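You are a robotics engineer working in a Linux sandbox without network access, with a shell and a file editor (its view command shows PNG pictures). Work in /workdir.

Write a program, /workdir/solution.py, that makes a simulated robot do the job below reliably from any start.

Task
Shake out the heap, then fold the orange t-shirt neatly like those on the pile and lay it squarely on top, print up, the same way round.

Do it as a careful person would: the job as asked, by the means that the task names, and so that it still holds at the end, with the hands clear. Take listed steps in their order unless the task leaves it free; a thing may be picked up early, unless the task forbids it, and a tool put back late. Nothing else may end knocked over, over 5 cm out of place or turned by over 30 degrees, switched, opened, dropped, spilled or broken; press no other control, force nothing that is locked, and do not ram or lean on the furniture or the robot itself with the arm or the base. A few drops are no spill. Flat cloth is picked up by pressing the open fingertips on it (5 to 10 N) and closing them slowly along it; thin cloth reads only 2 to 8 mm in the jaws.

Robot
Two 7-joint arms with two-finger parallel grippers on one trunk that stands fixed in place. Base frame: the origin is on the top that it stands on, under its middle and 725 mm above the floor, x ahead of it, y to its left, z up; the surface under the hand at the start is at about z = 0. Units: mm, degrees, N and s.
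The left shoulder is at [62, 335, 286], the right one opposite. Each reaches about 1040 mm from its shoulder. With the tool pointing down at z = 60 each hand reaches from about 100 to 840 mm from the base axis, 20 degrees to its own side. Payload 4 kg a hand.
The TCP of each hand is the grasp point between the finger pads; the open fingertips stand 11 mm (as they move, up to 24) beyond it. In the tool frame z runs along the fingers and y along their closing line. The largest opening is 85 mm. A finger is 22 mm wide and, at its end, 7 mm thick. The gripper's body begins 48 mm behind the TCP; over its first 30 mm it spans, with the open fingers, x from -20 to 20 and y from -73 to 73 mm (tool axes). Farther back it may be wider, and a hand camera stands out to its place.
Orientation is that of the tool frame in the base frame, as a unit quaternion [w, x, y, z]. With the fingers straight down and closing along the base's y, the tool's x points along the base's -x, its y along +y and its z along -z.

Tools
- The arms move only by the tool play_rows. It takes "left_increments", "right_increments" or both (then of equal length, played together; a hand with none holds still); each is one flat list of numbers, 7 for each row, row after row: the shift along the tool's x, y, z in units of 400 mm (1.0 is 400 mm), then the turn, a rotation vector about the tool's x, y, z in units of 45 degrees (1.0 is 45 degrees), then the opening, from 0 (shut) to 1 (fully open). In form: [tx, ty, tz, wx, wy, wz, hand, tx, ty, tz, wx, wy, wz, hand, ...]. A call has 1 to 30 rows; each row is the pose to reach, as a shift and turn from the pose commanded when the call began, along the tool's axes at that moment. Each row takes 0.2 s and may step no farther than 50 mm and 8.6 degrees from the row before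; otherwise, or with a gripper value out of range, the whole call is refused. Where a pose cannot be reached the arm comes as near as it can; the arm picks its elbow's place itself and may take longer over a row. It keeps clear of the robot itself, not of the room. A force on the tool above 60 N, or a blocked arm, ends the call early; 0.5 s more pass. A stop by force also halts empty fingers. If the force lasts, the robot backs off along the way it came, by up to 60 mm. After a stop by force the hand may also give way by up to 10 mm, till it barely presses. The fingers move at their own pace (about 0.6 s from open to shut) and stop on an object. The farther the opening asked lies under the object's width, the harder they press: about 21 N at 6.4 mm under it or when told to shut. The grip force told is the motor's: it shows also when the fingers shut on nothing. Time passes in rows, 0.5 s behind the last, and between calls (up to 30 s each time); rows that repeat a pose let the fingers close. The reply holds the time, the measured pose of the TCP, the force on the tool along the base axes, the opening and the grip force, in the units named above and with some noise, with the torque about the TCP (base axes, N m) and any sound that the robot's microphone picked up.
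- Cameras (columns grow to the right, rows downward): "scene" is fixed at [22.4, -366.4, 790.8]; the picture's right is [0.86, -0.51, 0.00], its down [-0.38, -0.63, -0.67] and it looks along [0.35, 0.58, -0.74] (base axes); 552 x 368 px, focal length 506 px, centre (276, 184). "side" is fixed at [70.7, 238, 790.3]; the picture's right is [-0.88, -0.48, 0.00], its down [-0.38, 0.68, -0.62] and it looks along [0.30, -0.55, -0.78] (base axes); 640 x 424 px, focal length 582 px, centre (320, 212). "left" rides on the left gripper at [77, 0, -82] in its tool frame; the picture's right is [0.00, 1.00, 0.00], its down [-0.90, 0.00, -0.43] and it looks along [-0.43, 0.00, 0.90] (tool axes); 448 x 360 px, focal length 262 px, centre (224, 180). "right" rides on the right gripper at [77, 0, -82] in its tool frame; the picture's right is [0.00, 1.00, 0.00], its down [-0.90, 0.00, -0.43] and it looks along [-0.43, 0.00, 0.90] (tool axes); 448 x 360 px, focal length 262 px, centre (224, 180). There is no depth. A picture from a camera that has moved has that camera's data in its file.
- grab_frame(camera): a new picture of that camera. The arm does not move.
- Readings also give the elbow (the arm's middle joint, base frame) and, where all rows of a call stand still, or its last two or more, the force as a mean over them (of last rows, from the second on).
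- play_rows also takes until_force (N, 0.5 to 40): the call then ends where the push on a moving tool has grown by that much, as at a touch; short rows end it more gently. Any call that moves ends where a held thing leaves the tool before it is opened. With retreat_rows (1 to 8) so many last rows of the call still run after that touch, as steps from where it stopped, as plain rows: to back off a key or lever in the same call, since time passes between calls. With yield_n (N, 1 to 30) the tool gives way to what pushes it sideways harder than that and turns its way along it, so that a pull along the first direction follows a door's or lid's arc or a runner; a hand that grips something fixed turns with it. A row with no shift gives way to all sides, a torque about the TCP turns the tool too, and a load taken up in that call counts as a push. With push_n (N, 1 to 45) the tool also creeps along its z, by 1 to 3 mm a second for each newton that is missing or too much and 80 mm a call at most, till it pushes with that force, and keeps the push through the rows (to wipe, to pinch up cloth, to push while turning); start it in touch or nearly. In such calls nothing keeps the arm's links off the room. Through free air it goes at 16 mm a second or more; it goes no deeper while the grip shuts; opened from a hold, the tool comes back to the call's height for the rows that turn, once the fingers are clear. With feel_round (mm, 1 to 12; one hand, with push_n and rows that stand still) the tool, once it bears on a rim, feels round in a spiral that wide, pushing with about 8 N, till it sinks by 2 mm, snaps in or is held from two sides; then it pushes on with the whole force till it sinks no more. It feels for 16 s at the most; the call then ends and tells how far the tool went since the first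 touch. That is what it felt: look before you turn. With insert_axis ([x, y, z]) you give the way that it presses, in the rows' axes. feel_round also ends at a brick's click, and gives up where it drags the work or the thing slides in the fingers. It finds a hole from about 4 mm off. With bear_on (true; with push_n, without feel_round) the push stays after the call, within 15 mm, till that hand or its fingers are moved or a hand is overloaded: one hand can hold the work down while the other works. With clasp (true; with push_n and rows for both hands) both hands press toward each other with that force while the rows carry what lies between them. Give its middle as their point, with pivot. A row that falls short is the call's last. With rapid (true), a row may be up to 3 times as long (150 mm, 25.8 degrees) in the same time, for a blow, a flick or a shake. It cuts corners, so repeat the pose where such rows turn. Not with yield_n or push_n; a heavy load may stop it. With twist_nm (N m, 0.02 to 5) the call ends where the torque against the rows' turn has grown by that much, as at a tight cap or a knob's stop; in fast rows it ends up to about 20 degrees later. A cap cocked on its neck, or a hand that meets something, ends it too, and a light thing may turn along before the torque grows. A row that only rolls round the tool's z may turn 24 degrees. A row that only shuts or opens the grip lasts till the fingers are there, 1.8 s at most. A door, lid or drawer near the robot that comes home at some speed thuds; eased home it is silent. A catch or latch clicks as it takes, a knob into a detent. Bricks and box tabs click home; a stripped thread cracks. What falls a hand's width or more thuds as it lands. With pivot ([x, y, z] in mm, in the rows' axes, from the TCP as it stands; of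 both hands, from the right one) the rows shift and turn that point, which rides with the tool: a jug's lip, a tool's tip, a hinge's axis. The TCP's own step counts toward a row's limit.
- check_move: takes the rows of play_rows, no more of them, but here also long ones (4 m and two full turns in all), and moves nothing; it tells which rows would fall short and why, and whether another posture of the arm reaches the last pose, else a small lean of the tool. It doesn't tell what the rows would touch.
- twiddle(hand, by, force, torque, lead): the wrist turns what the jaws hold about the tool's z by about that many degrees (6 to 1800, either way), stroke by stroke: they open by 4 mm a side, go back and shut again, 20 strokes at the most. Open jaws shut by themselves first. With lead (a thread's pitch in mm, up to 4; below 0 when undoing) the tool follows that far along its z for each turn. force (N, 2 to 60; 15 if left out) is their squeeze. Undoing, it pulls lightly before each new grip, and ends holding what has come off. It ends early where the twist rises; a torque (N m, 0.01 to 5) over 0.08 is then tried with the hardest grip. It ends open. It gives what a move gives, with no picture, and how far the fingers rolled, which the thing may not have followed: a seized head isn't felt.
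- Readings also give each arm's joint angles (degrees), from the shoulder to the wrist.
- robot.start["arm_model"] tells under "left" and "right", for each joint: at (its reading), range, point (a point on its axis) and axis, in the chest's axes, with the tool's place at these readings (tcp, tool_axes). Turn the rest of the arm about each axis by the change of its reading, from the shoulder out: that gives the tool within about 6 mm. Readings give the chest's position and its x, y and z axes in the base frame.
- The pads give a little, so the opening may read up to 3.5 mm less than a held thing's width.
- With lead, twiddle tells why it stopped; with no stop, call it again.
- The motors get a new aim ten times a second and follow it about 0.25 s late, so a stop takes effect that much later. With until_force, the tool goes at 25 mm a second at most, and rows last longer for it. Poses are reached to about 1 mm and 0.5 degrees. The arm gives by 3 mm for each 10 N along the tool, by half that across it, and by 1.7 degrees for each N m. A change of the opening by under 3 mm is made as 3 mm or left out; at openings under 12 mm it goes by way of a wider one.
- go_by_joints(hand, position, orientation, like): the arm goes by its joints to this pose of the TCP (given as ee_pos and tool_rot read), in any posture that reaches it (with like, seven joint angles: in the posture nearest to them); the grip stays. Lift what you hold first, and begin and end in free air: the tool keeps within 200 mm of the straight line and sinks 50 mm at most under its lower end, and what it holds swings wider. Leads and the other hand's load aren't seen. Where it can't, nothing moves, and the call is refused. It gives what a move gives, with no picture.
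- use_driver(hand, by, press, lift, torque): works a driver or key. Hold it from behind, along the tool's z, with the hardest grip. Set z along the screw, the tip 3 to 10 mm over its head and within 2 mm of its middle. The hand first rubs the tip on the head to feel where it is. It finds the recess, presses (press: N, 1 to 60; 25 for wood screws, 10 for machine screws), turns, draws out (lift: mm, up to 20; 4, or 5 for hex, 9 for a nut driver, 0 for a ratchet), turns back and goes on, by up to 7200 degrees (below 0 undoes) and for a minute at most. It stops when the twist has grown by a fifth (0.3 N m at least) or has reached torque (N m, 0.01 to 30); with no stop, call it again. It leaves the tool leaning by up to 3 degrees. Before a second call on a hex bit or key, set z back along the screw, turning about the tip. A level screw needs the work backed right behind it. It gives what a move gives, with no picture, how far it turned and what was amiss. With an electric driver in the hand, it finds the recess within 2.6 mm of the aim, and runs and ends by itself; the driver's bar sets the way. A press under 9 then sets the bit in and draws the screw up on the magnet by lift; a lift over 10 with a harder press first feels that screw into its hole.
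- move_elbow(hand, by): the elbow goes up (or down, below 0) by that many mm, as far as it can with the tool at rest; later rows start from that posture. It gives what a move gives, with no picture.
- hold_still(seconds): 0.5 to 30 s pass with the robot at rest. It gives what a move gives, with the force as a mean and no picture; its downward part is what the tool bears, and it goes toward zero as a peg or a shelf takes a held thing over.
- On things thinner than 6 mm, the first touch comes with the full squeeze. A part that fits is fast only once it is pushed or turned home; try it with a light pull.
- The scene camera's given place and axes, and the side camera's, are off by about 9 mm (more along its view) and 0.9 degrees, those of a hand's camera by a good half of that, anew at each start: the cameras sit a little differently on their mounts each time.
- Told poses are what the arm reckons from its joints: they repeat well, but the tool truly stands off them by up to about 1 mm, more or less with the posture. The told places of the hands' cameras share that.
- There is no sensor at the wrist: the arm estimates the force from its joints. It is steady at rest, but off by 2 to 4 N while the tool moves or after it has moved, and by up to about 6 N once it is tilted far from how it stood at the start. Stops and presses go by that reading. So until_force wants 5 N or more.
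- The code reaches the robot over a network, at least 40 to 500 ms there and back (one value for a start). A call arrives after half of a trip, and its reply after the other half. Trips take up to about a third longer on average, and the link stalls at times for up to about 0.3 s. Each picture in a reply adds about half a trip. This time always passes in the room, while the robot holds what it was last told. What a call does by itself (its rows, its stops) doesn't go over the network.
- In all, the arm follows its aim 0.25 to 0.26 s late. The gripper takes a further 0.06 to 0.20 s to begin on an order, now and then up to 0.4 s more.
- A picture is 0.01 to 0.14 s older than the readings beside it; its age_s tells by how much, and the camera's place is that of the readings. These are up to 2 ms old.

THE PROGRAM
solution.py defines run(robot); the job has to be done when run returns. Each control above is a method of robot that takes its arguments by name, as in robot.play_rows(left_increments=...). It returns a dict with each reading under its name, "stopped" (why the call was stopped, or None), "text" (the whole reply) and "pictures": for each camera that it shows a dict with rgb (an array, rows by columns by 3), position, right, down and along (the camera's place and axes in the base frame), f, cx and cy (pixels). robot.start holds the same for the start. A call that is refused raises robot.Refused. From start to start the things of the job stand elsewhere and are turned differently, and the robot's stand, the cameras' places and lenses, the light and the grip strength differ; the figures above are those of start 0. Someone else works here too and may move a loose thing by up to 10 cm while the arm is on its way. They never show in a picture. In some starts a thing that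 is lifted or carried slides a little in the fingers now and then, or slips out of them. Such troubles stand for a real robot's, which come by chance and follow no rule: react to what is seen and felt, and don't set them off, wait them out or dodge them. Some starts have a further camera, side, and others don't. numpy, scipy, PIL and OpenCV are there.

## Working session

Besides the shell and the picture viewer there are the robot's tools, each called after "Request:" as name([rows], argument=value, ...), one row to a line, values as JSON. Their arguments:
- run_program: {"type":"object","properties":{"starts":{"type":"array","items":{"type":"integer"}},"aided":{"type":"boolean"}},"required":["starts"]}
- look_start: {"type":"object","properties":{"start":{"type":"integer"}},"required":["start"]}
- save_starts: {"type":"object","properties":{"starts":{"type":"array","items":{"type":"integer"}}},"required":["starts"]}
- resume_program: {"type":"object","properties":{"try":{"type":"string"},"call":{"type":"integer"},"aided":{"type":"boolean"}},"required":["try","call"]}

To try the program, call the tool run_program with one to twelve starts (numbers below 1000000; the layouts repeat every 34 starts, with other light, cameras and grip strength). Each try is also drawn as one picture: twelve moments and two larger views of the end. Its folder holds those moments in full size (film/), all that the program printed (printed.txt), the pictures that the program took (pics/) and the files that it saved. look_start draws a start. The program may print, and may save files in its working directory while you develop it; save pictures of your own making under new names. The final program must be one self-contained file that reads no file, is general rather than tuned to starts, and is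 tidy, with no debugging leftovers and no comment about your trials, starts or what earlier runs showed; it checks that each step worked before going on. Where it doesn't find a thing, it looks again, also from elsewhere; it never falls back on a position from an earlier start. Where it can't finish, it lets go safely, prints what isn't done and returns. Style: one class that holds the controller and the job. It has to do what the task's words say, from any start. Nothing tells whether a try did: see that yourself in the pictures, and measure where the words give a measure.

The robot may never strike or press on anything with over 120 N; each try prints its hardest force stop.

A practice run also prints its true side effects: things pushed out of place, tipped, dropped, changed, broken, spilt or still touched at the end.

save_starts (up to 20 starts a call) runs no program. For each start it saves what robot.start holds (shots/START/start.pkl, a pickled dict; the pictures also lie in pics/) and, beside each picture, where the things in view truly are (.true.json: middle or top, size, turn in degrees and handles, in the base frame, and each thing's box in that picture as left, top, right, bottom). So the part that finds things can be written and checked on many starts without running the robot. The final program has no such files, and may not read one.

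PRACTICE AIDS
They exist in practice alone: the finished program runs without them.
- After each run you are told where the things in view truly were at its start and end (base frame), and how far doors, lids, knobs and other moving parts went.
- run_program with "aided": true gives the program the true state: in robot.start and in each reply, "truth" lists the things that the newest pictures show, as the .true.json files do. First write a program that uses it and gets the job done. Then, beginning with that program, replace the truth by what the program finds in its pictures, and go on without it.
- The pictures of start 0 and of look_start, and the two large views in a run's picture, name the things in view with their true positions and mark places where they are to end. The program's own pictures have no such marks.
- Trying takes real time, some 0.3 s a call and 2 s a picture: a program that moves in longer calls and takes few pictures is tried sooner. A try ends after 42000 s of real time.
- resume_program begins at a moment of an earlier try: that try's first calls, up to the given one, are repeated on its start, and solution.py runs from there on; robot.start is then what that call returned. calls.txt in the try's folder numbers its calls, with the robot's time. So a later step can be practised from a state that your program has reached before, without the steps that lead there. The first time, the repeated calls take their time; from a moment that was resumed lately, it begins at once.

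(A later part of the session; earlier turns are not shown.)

View /workdir/dev/t.jpg

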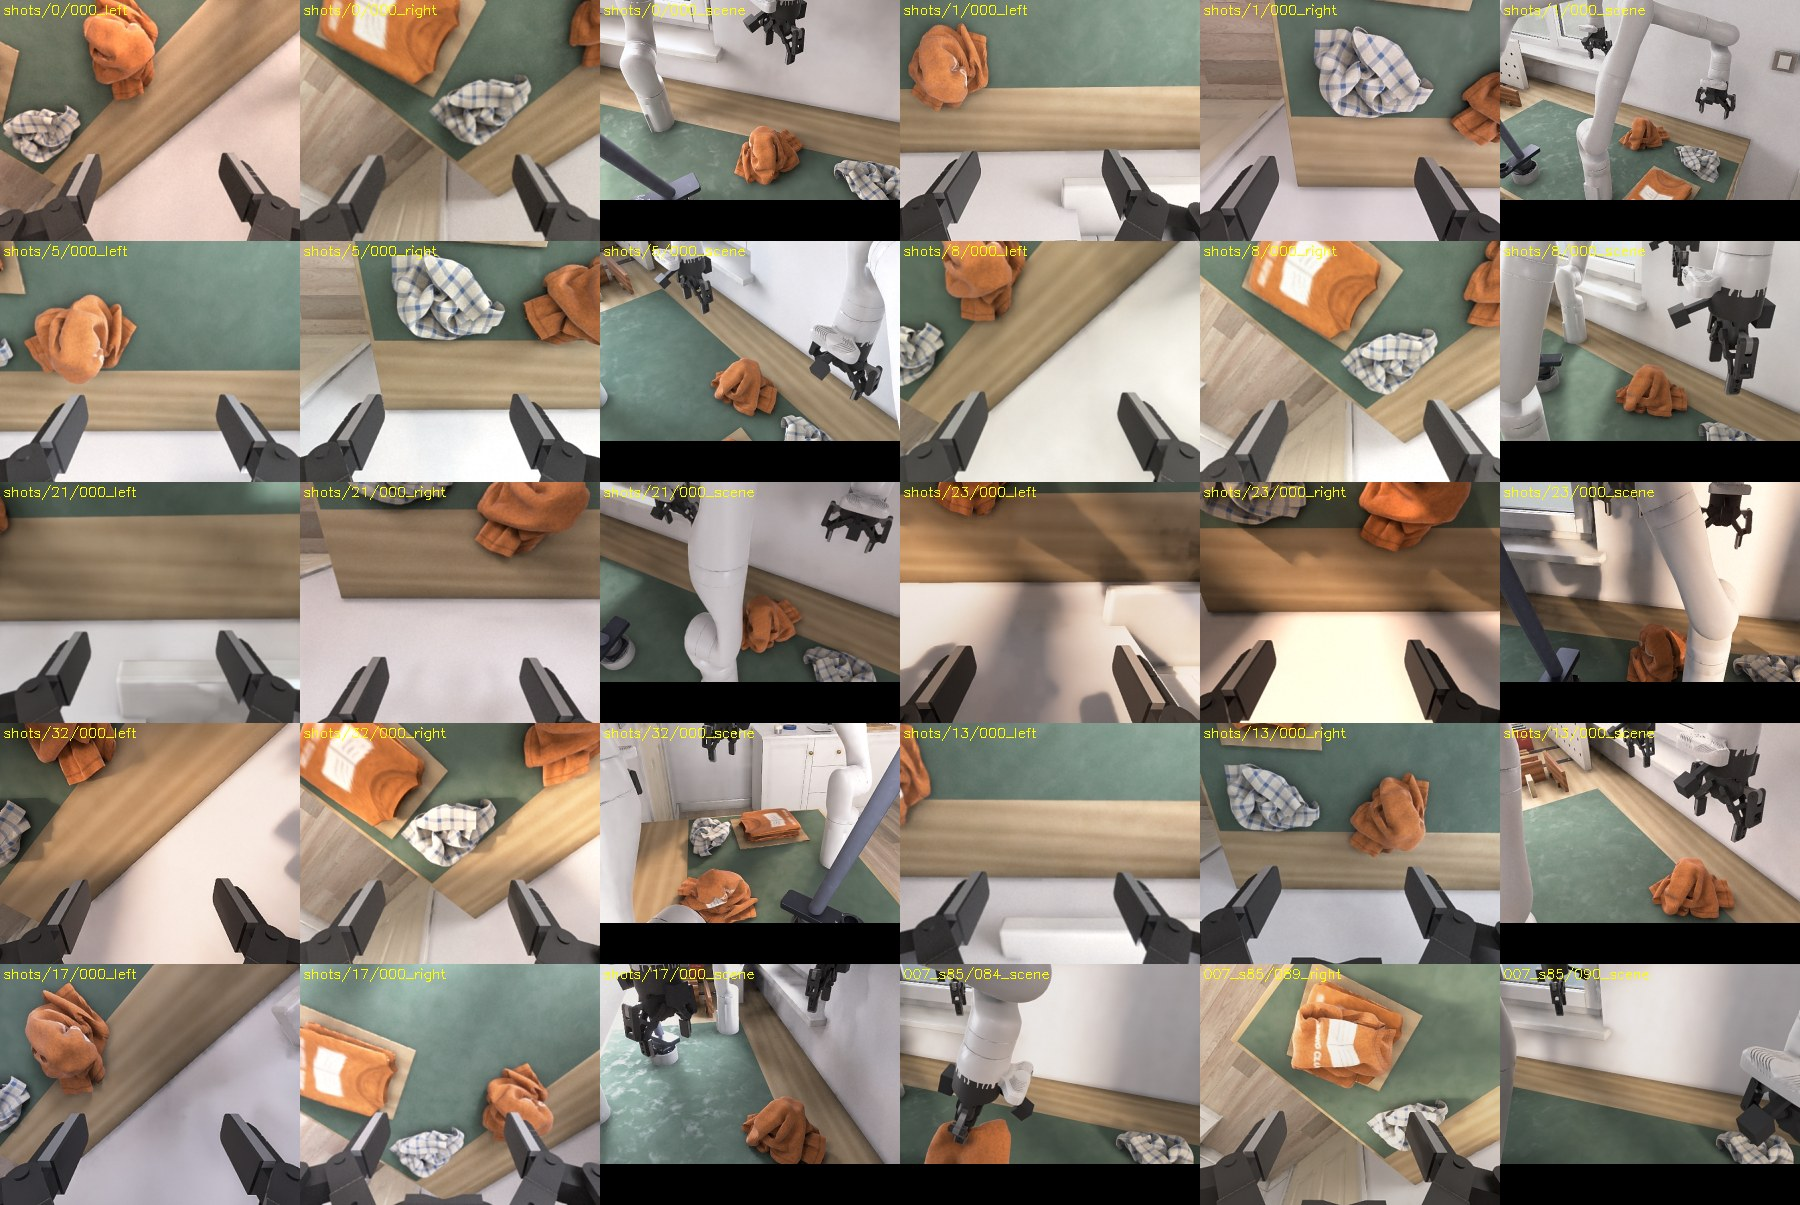

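```bash
cd /workdir; ls; ls dev; wc -l dev/*.py solution.py; cat dev/core2.py
```

```text
dev
pics
runs
shots
solution.py
start0
__pycache__
colours.py
core.py
core2.py
hv.py
kin.py
lib.py
lib2.py
list.py
list2.py
m_scene0.jpg
m_scene1.jpg
m_scene2.jpg
m_side0.jpg
m_side1.jpg
m_side2.jpg
mock.py
mont.py
mos.py
o0.jpg
o1.jpg
o2.jpg
ortho.py
place.py
t.jpg
t2.jpg
t_kin.py
tile.py
tv.py
wv.py
   18 dev/colours.py
  250 dev/core.py
  258 dev/core2.py
   16 dev/hv.py
   24 dev/kin.py
   64 dev/lib.py
  124 dev/lib2.py
   10 dev/list.py
   15 dev/list2.py
   44 dev/mock.py
   12 dev/mont.py
   32 dev/mos.py
   31 dev/ortho.py
   59 dev/place.py
   14 dev/t_kin.py
   12 dev/tile.py
   21 dev/tv.py
   15 dev/wv.py
  133 solution.py
 1152 total
import itertools, time, os
import numpy as np, cv2
from scipy.spatial.transform import Rotation as Rot

HANDS = ("left", "right")
SIDE = {"left": 1, "right": -1}
OPEN = 85.0
SAFE = 22.0
UPPER, FORE, HAND = 421.0, 314.0, 309.5
CAMERA = np.array([77.0, 0.0, -82.0])
HAND_BALLS = np.array([
    [0, 0, -12, 14], [0, 42, -60, 22], [0, -42, -60, 22], [0, 0, -100, 42], [80, 0, -85, 28],
    [-45, 0, -125, 24], [48, 24, -175, 30], [48, -24, -175, 30], [0, 0, -170, 46], [0, 0, -240, 46],
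    [0, 0, -310, 52]], float)
RADII = np.r_[HAND_BALLS[:, 3], 45, 45, 55, 50, 50]

def unit(a): return np.stack([np.cos(np.radians(a)), np.sin(np.radians(a))], -1)
def bearing(v): return np.degrees(np.arctan2(v[..., 1], v[..., 0]))
def wrap(a): return (a + 180) % 360 - 180
def left_of(v): return np.stack([-v[..., 1], v[..., 0]], -1)
def norm(v): return np.sqrt((v * v).sum(-1))
def over(x): return np.maximum(x, 0)
def acos(x): return np.degrees(np.arccos(np.clip(x, -1, 1)))
def tip_reach(w): return np.sqrt(57 ** 2 - (w / 2 - 6) ** 2) - 32.7
def attitude(w):
    flat = w.reshape(-1, w.shape[-1]); o = np.zeros(len(flat))
    lean = Rot.from_rotvec(np.c_[-flat[:, 5], flat[:, 4], o], degrees=True)
    r = (lean * Rot.from_rotvec(np.c_[o, o, flat[:, 3]], degrees=True)).as_matrix() * [-1, 1, -1]
    return r.reshape(*w.shape[:-1], 3, 3)

class Core:
    def __init__(self, robot):
        self.robot, self.now = robot, robot.start
        chest, axes = np.array(self.now["chest position"]), np.array(self.now["chest axes"])
        self.arm = {}
        for h in HANDS:
            m = self.now["arm_model"][h]; axis = np.array(m["axis"]) @ axes; axis /= norm(axis)[:, None]
            self.arm[h] = dict(at=np.array(m["at"]), range=np.array(m["range"]), point=np.array(m["point"]) @ axes + chest,
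                               axis=axis, cross=np.cross(np.eye(3), axis[:, None]), tcp=np.array(m["tcp"]) @ axes + chest, rot=(np.array(m["tool_axes"]) @ axes).T)
        self.shoulder = {h: np.r_[a["point"][0, :2], a["point"][1, 2]] for h, a in self.arm.items()}
        self.opening = {h: OPEN for h in HANDS}
        self.t0 = time.time(); self.truth = robot.start.get('truth'); self.sunk = {h: 0 for h in HANDS}

    def log(self, tag=''):
        l = self.now
        print(f"[{time.time()-self.t0:5.0f}s sim {l['time']:.1f}] {tag}", *(f"{h[0]}:{l[h+'_ee_pos']} F{l[h+'_wrist_force']} w{l[h+'_grip_width']}" for h in HANDS), l.get('stopped') or '', flush=True)

    def position(self, h): return np.array(self.now[h + "_ee_pos"], float)
    def rotation(self, h): return Rot.from_quat(np.roll(self.now[h + "_tool_rot"], -1))
    def joints(self, h): return np.array(self.now[h + "_joint angles"], float)

    @staticmethod
    def as_pose(p, r, opening):
        up = -r[:, 2]; lean = unit(bearing(up)) * acos(up[2])
        x = Rot.from_rotvec([lean[1], -lean[0], 0], degrees=True).apply(-r[:, 0])
        return np.r_[p, bearing(x), lean, opening]

    def pose(self, h): return self.as_pose(self.position(h), self.rotation(h).as_matrix(), self.opening[h])

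    def chain(self, h, q):
        a = self.arm[h]; r = np.broadcast_to(np.eye(3), q.shape[:-1] + (3, 3)); t = np.zeros(3); points, axes = [], []
        for point, axis, k, turn in zip(a["point"], a["axis"], a["cross"], np.moveaxis(np.radians(q - a["at"]), -1, 0)[..., None, None]):
            points.append(r @ point + t); axes.append(r @ axis)
            r = r @ (np.eye(3) + np.sin(turn) * k + (1 - np.cos(turn)) * (k @ k)); t = points[-1] - r @ point
        return r @ a["tcp"] + t, r @ a["rot"], np.stack(points, -2), np.stack(axes, -2)

    def follow(self, h, q, place, goal):
        for _ in range(2):
            p, r, points, axes = self.chain(h, q)
            error = np.concatenate([(place - p) / 1000, np.cross(r, goal, axis=-2).sum(-1) / 2], -1)
            jac = np.concatenate([np.cross(axes, (p[..., None, :] - points) / 1000), axes], -1)
            step = jac @ np.linalg.solve(np.swapaxes(jac, -1, -2) @ jac + 1e-4 * np.eye(6), error[..., None])
            q = q + np.clip(np.degrees(step[..., 0]), -30, 30)
        return q

    def solve(self, h, w):
        """joint angles for these poses with the elbow up"""
        goal = attitude(w); v = w[..., :3] - HAND * goal[..., 2] - self.shoulder[h]; d = np.clip(norm(v), 200, 730)
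        q = np.zeros(w.shape[:-1] + (7,))
        q[..., 0] = -SIDE[h] * bearing(v)
        q[..., 1] = acos(v[..., 2] / norm(v)) - acos((UPPER ** 2 + d ** 2 - FORE ** 2) / (2 * UPPER * d))
        q[..., 3] = 180 - acos((UPPER ** 2 + FORE ** 2 - d ** 2) / (2 * UPPER * FORE))
        m = np.swapaxes(self.chain(h, q)[1], -1, -2) @ goal
        q[..., 4] = SIDE[h] * bearing(-m[..., :2, 2])
        q[..., 5] = acos(m[..., 2, 2])
        q[..., 6] = -SIDE[h] * bearing(m[..., 2, :2])
        return self.follow(h, q, w[..., :3], goal)

    def track(self, h, q, ways):
        """joint angles along ways (..., poses, 7), as the arm's controller would take them from q"""
        goals, out = attitude(ways), []
        for k in range(ways.shape[-2]):
            q = self.follow(h, q, ways[..., k, :3], goals[..., k, :, :]); out.append(q)
        return np.stack(out, -2)

    def balls(self, h, q):
        p, r, points, _ = self.chain(h, q); elbow, wrist = points[..., 3, :], points[..., 5, :]
        hand = p[..., None, :] + HAND_BALLS[:, :3] @ np.swapaxes(r, -1, -2)
        links = [wrist + (elbow - wrist) * t for t in (1 / 3, 2 / 3, 1)] + [elbow + (self.shoulder[h] - elbow) * t for t in (1 / 3, 2 / 3)]
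        return np.concatenate([hand, np.stack(links, -2)], -2)

    def room(self, h, b):
        d = self.wall - b[..., :2] @ self.toward; x, y, z = b[..., 0], b[..., 1], b[..., 2]
        sill = np.sqrt(over(d - 62) ** 2 + over(np.abs(z - 185) - 20) ** 2 + over(self.end + 705 - b[..., :2] @ left_of(self.toward)) ** 2)
        foot = np.sqrt(over(np.abs(x + 25) - 65) ** 2 + y ** 2 + over(z - 100) ** 2) - 32
        mast = np.hypot(np.hypot(x + 0.3 * over(z - 110), y), over(z - 900)) - 22
        gap = np.minimum.reduce([d, sill, foot, mast]) - RADII
        for side, s in self.shoulder.items():
            n = len(HAND_BALLS) if side == h else len(RADII)
            gap[..., :n] = np.minimum(gap[..., :n], np.hypot(norm(b[..., :n, :2] - s[:2]), over(z[..., :n] - s[2])) - 55 - RADII[:n])
        gap[..., 1:] = np.minimum(gap[..., 1:], z[..., 1:] - RADII[1:] + 10)
        return gap.min(-1)

    @staticmethod
    def apart(a, b):
        square = (a * a).sum(-1)[..., :, None] + (b * b).sum(-1)[..., None, :] - 2 * a @ np.swapaxes(b, -1, -2)
        return (np.sqrt(over(square)) - RADII[:, None] - RADII).min((-1, -2))

    def ease(self, h, q):
        """the least margin of these postures, in mm of clearance or their worth in joint travel"""
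        low, high = self.arm[h]["range"].T; b = self.balls(h, q)
        joint = np.minimum(q - low, high - q).min(-1)
        return np.minimum.reduce([3 * joint, 2 * (q[..., 3] - 14), 2 * (np.abs(q[..., 5]) - 8), self.room(h, b)]), b

    def choose(self, options, bias=None):
        """options: hand -> (choices, poses, 7); gives the best choice for each hand and its shortfall of margin"""
        scored = {}
        for h, w in options.items():
            fine = self.between(w, 110, 25)
            q = self.track(h, self.solve(h, w[:, 0]), fine); ease, b = self.ease(h, q)
            miss = norm(self.chain(h, q)[0] - fine[..., :3]).max(1)
            hard = over(SAFE - ease.min(1)) + over(miss - 3) + over(np.abs(np.diff(q, axis=1)).max((1, 2), initial=0) - 45)
            soft = 0.05 * norm(w[..., 4:6]).mean(1) + 0.02 * over(60 - ease.min(1)) + (0 if bias is None else bias[h])
            keep = np.argsort(hard + soft)[:70]
            scored[h] = (w[keep], hard[keep], soft[keep], b[keep])
        if len(scored) == 1:
            (h, (w, hard, _, _)), = scored.items()
            return {h: w[0]}, hard[0]
        (wl, hl, sl, bl), (wr, hr, sr, br) = (scored[h] for h in HANDS)
        n = max(bl.shape[1], br.shape[1]); bl, br = (b[:, np.linspace(0, b.shape[1] - 1, n).round().astype(int)] for b in (bl, br))
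        alone = (hl + sl)[:, None] + hr + sr; order = np.argsort(alone, axis=None); best = (np.inf,)
        for chunk in np.array_split(order, len(order) // 150 + 1):
            i, j = np.unravel_index(chunk, alone.shape)
            if alone[i[0], j[0]] >= best[0]:
                break
            clash = over(SAFE - self.apart(bl[i], br[j]).min(-1)); k = (alone[i, j] + clash).argmin()
            best = min(best, (alone[i[k], j[k]] + clash[k], i[k], j[k], clash[k]))
        _, i, j, clash = best
        return {"left": wl[i], "right": wr[j]}, hl[i] + hr[j] + clash

    @staticmethod
    def between(ways, step, turn):
        """ways (..., poses, 7) with poses put in, so that all move together in steps no longer than these"""
        d = np.diff(ways, axis=-2); lean = norm(d[..., 4:6]); yaw = np.abs(d[..., 3])
        need = np.maximum(norm(d[..., :3]) / step, (np.hypot(yaw, lean) + 0.3 * np.minimum(yaw, lean)) / turn)
        counts = np.ceil(need.reshape(-1, d.shape[-2]).max(0)).clip(1).astype(int) if d.size else []
        return np.stack([ways[..., 0, :]] + [ways[..., k, :] + d[..., k, :] * (i + 1) / n for k, n in enumerate(counts) for i in range(n)], -2)

    def rows(self, ways, step=42, turn=7.5, unwind=True):
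        full = []
        for h, way in ways.items():
            way = np.array([self.pose(h), *way])
            if unwind: way[0, 3] = way[1, 3] + wrap(way[0, 3] - way[1, 3])
            full.append(way)
        return dict(zip(ways, self.between(np.array(full), step, turn)[:, 1:]))

    def margin(self, tracks, rest=None):
        """the least margin while the arms go through these joint angles; an arm with none stands at rest"""
        rest = rest or {h: self.joints(h) for h in HANDS}
        found = {h: self.ease(h, tracks.get(h, rest[h])) for h in HANDS}
        gaps = [found[h][0] for h in tracks] + [self.apart(found["left"][1], found["right"][1])]
        self.why = [(h, round(float(g.min()))) for h, g in zip(list(tracks) + ['apart'], gaps)]
        return min(np.min(g - np.minimum(g[0] - SAFE, 0) * np.linspace(1, 0, len(g))) for g in gaps)

    def play(self, rows, **options):
        for i in range(0, len(next(iter(rows.values()))), 30):
            args = {}
            for h, w in rows.items():
                w, back = w[i:i + 30], self.rotation(h).inv()
                shift = back.apply(w[:, :3] - self.position(h)) - [0, 0, self.sunk[h]]; self.sunk[h] = 0
                turn = (back * Rot.from_matrix(attitude(w))).as_rotvec(degrees=True)
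                args[h + "_increments"] = np.c_[shift / 400, turn / 45, np.clip(w[:, 6] / OPEN, 0, 1)].ravel().tolist()
                self.opening[h] = w[-1, 6]
            self.now = self.robot.play_rows(**args, **options)
            if self.now['stopped'] or 'out of reach' in self.now['text']:
                print('   NOTE', [l for l in self.now['text'].split('\n') if 'stopped' in l or 'reach' in l or 'leant' in l])
            if self.now["stopped"]:
                return False
        return True

    def move(self, ways, step=42, turn=7.5, **options):
        rows = self.rows(ways, step, turn)
        if self.margin({h: self.track(h, self.joints(h), w) for h, w in rows.items()}) < 8: print('   !!! tight', self.why)
        return self.play(rows, **options)

    def straight(self, h, w):
        """the way to this pose, turning as its posture asks, and whether it ends in that posture"""
        start, q, goal = self.pose(h), self.joints(h), self.solve(h, w)
        ways = np.array([[start, w]] * 3); ways[:, 0, 3] = w[3] + wrap(start[3] - w[3]) + np.array([-360, 0, 360])
        ways = ways[np.abs(ways[:, 0, 3] - w[3]) < 300]
        miss = np.abs(self.track(h, q, self.between(ways, 60, 12))[:, -1] - goal).max(1)
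        return ways[miss.argmin()], miss.min()

    def travel(self, goals, slack=14):
        """empty hands through free air, ending with the elbows up"""
        ways = {h: self.straight(h, w) for h, w in goals.items()}
        if all(miss < slack for _, miss in ways.values()):
            rows = dict(zip(ways, self.between(np.array([way for way, _ in ways.values()]), 44, 7.5)[:, 1:]))
            if self.margin({h: self.track(h, self.joints(h), w) for h, w in rows.items()}) > 12:
                return self.play(rows)
        ends = {h: self.solve(h, w) for h, w in goals.items()}
        routes = [[(h, ends[h]) for h in order] for order in itertools.permutations(goals)]
        best = max(routes, key=self.route_margin)
        rng = np.random.default_rng(0)
        for attempt in range(400):
            if self.route_margin(best) > 14:
                break
            route = list(routes[rng.integers(len(routes))])
            for h in rng.permutation(list(goals))[:1 + attempt // 60 % 2]:
                lift, bend = rng.uniform(-12, 25), rng.uniform(70, 115)
                via = (self.joints(h) + ends[h]) / 2
                via[:6] = ends[h][0] + rng.uniform(-70, 50), lift, 0, bend, 0, min(180 - lift - bend, 100)
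                route.insert(rng.integers([leg[0] for leg in route].index(h) + 1), (str(h), via))
            best = max(best, route, key=self.route_margin)
        print('   route', [h for h, _ in best], round(self.route_margin(best)), '!!!' * int(self.route_margin(best) < 5))
        for h, q in best:
            p, r, _, _ = self.chain(h, q); w = goals[h] if q is ends[h] else self.as_pose(p, r, self.opening[h])
            way, miss = self.straight(h, w); rows = self.between(way, 44, 7.5)[1:]
            if miss < slack and self.margin({h: self.track(h, self.joints(h), rows)}) > 12:
                self.play({h: rows})
            else:
                self.now = self.robot.go_by_joints(hand=h, position=w[:3].tolist(), orientation=np.roll(Rot.from_matrix(attitude(w)).as_quat(), 1).tolist(), like=q.tolist())
                if np.abs(self.joints(h) - q).max() > 8: print('   swung off', h, np.round(q), np.round(self.joints(h)))

    def route_margin(self, route):
        rest, least = {h: self.joints(h) for h in HANDS}, np.inf
        for h, q in route:
            track = np.linspace(rest[h], q, 16); p = self.chain(h, track)[0]
            stray = norm(p - np.linspace(p[0], p[-1], 16)).max(); sink = min(p[0, 2], p[-1, 2]) - p[:, 2].min()
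            least = min(least, self.margin({h: track}, rest), 200 - stray, 55 - sink, p[:, 2].min() - 75); rest[h] = q
        return least

    def view(self, h, target, height, yaws=range(0, 360, 15), leans=(0, 12, 25)):
        """poses whose camera sees the target in the free part of its picture"""
        w = np.array([np.r_[0, 0, 0, yaw, unit(yaw) * lean, OPEN] for yaw in yaws for lean in leans])
        r = attitude(w); ray = r @ [-0.22, 0, 0.975]
        w[:, :3] = target + ray * height / ray[:, 2:] - r @ CAMERA
        return w[:, None]

    def snap(self, *cams):
        out = []
        for c in cams:
            r = self.robot.grab_frame(camera=c); out.append(r['pictures'][c])
            if r.get('truth') and any(t['name'] == 'orange t-shirt' for t in r['truth']): self.truth = r['truth']
        return out
    def shirt(self):
        t = [t for t in (self.truth or []) if t['name'] == 'orange t-shirt'][0]
        print('   truth', {k: t[k] for k in ('own_corners', 'neck', 'lies_open', 'top_z')}); return t
```

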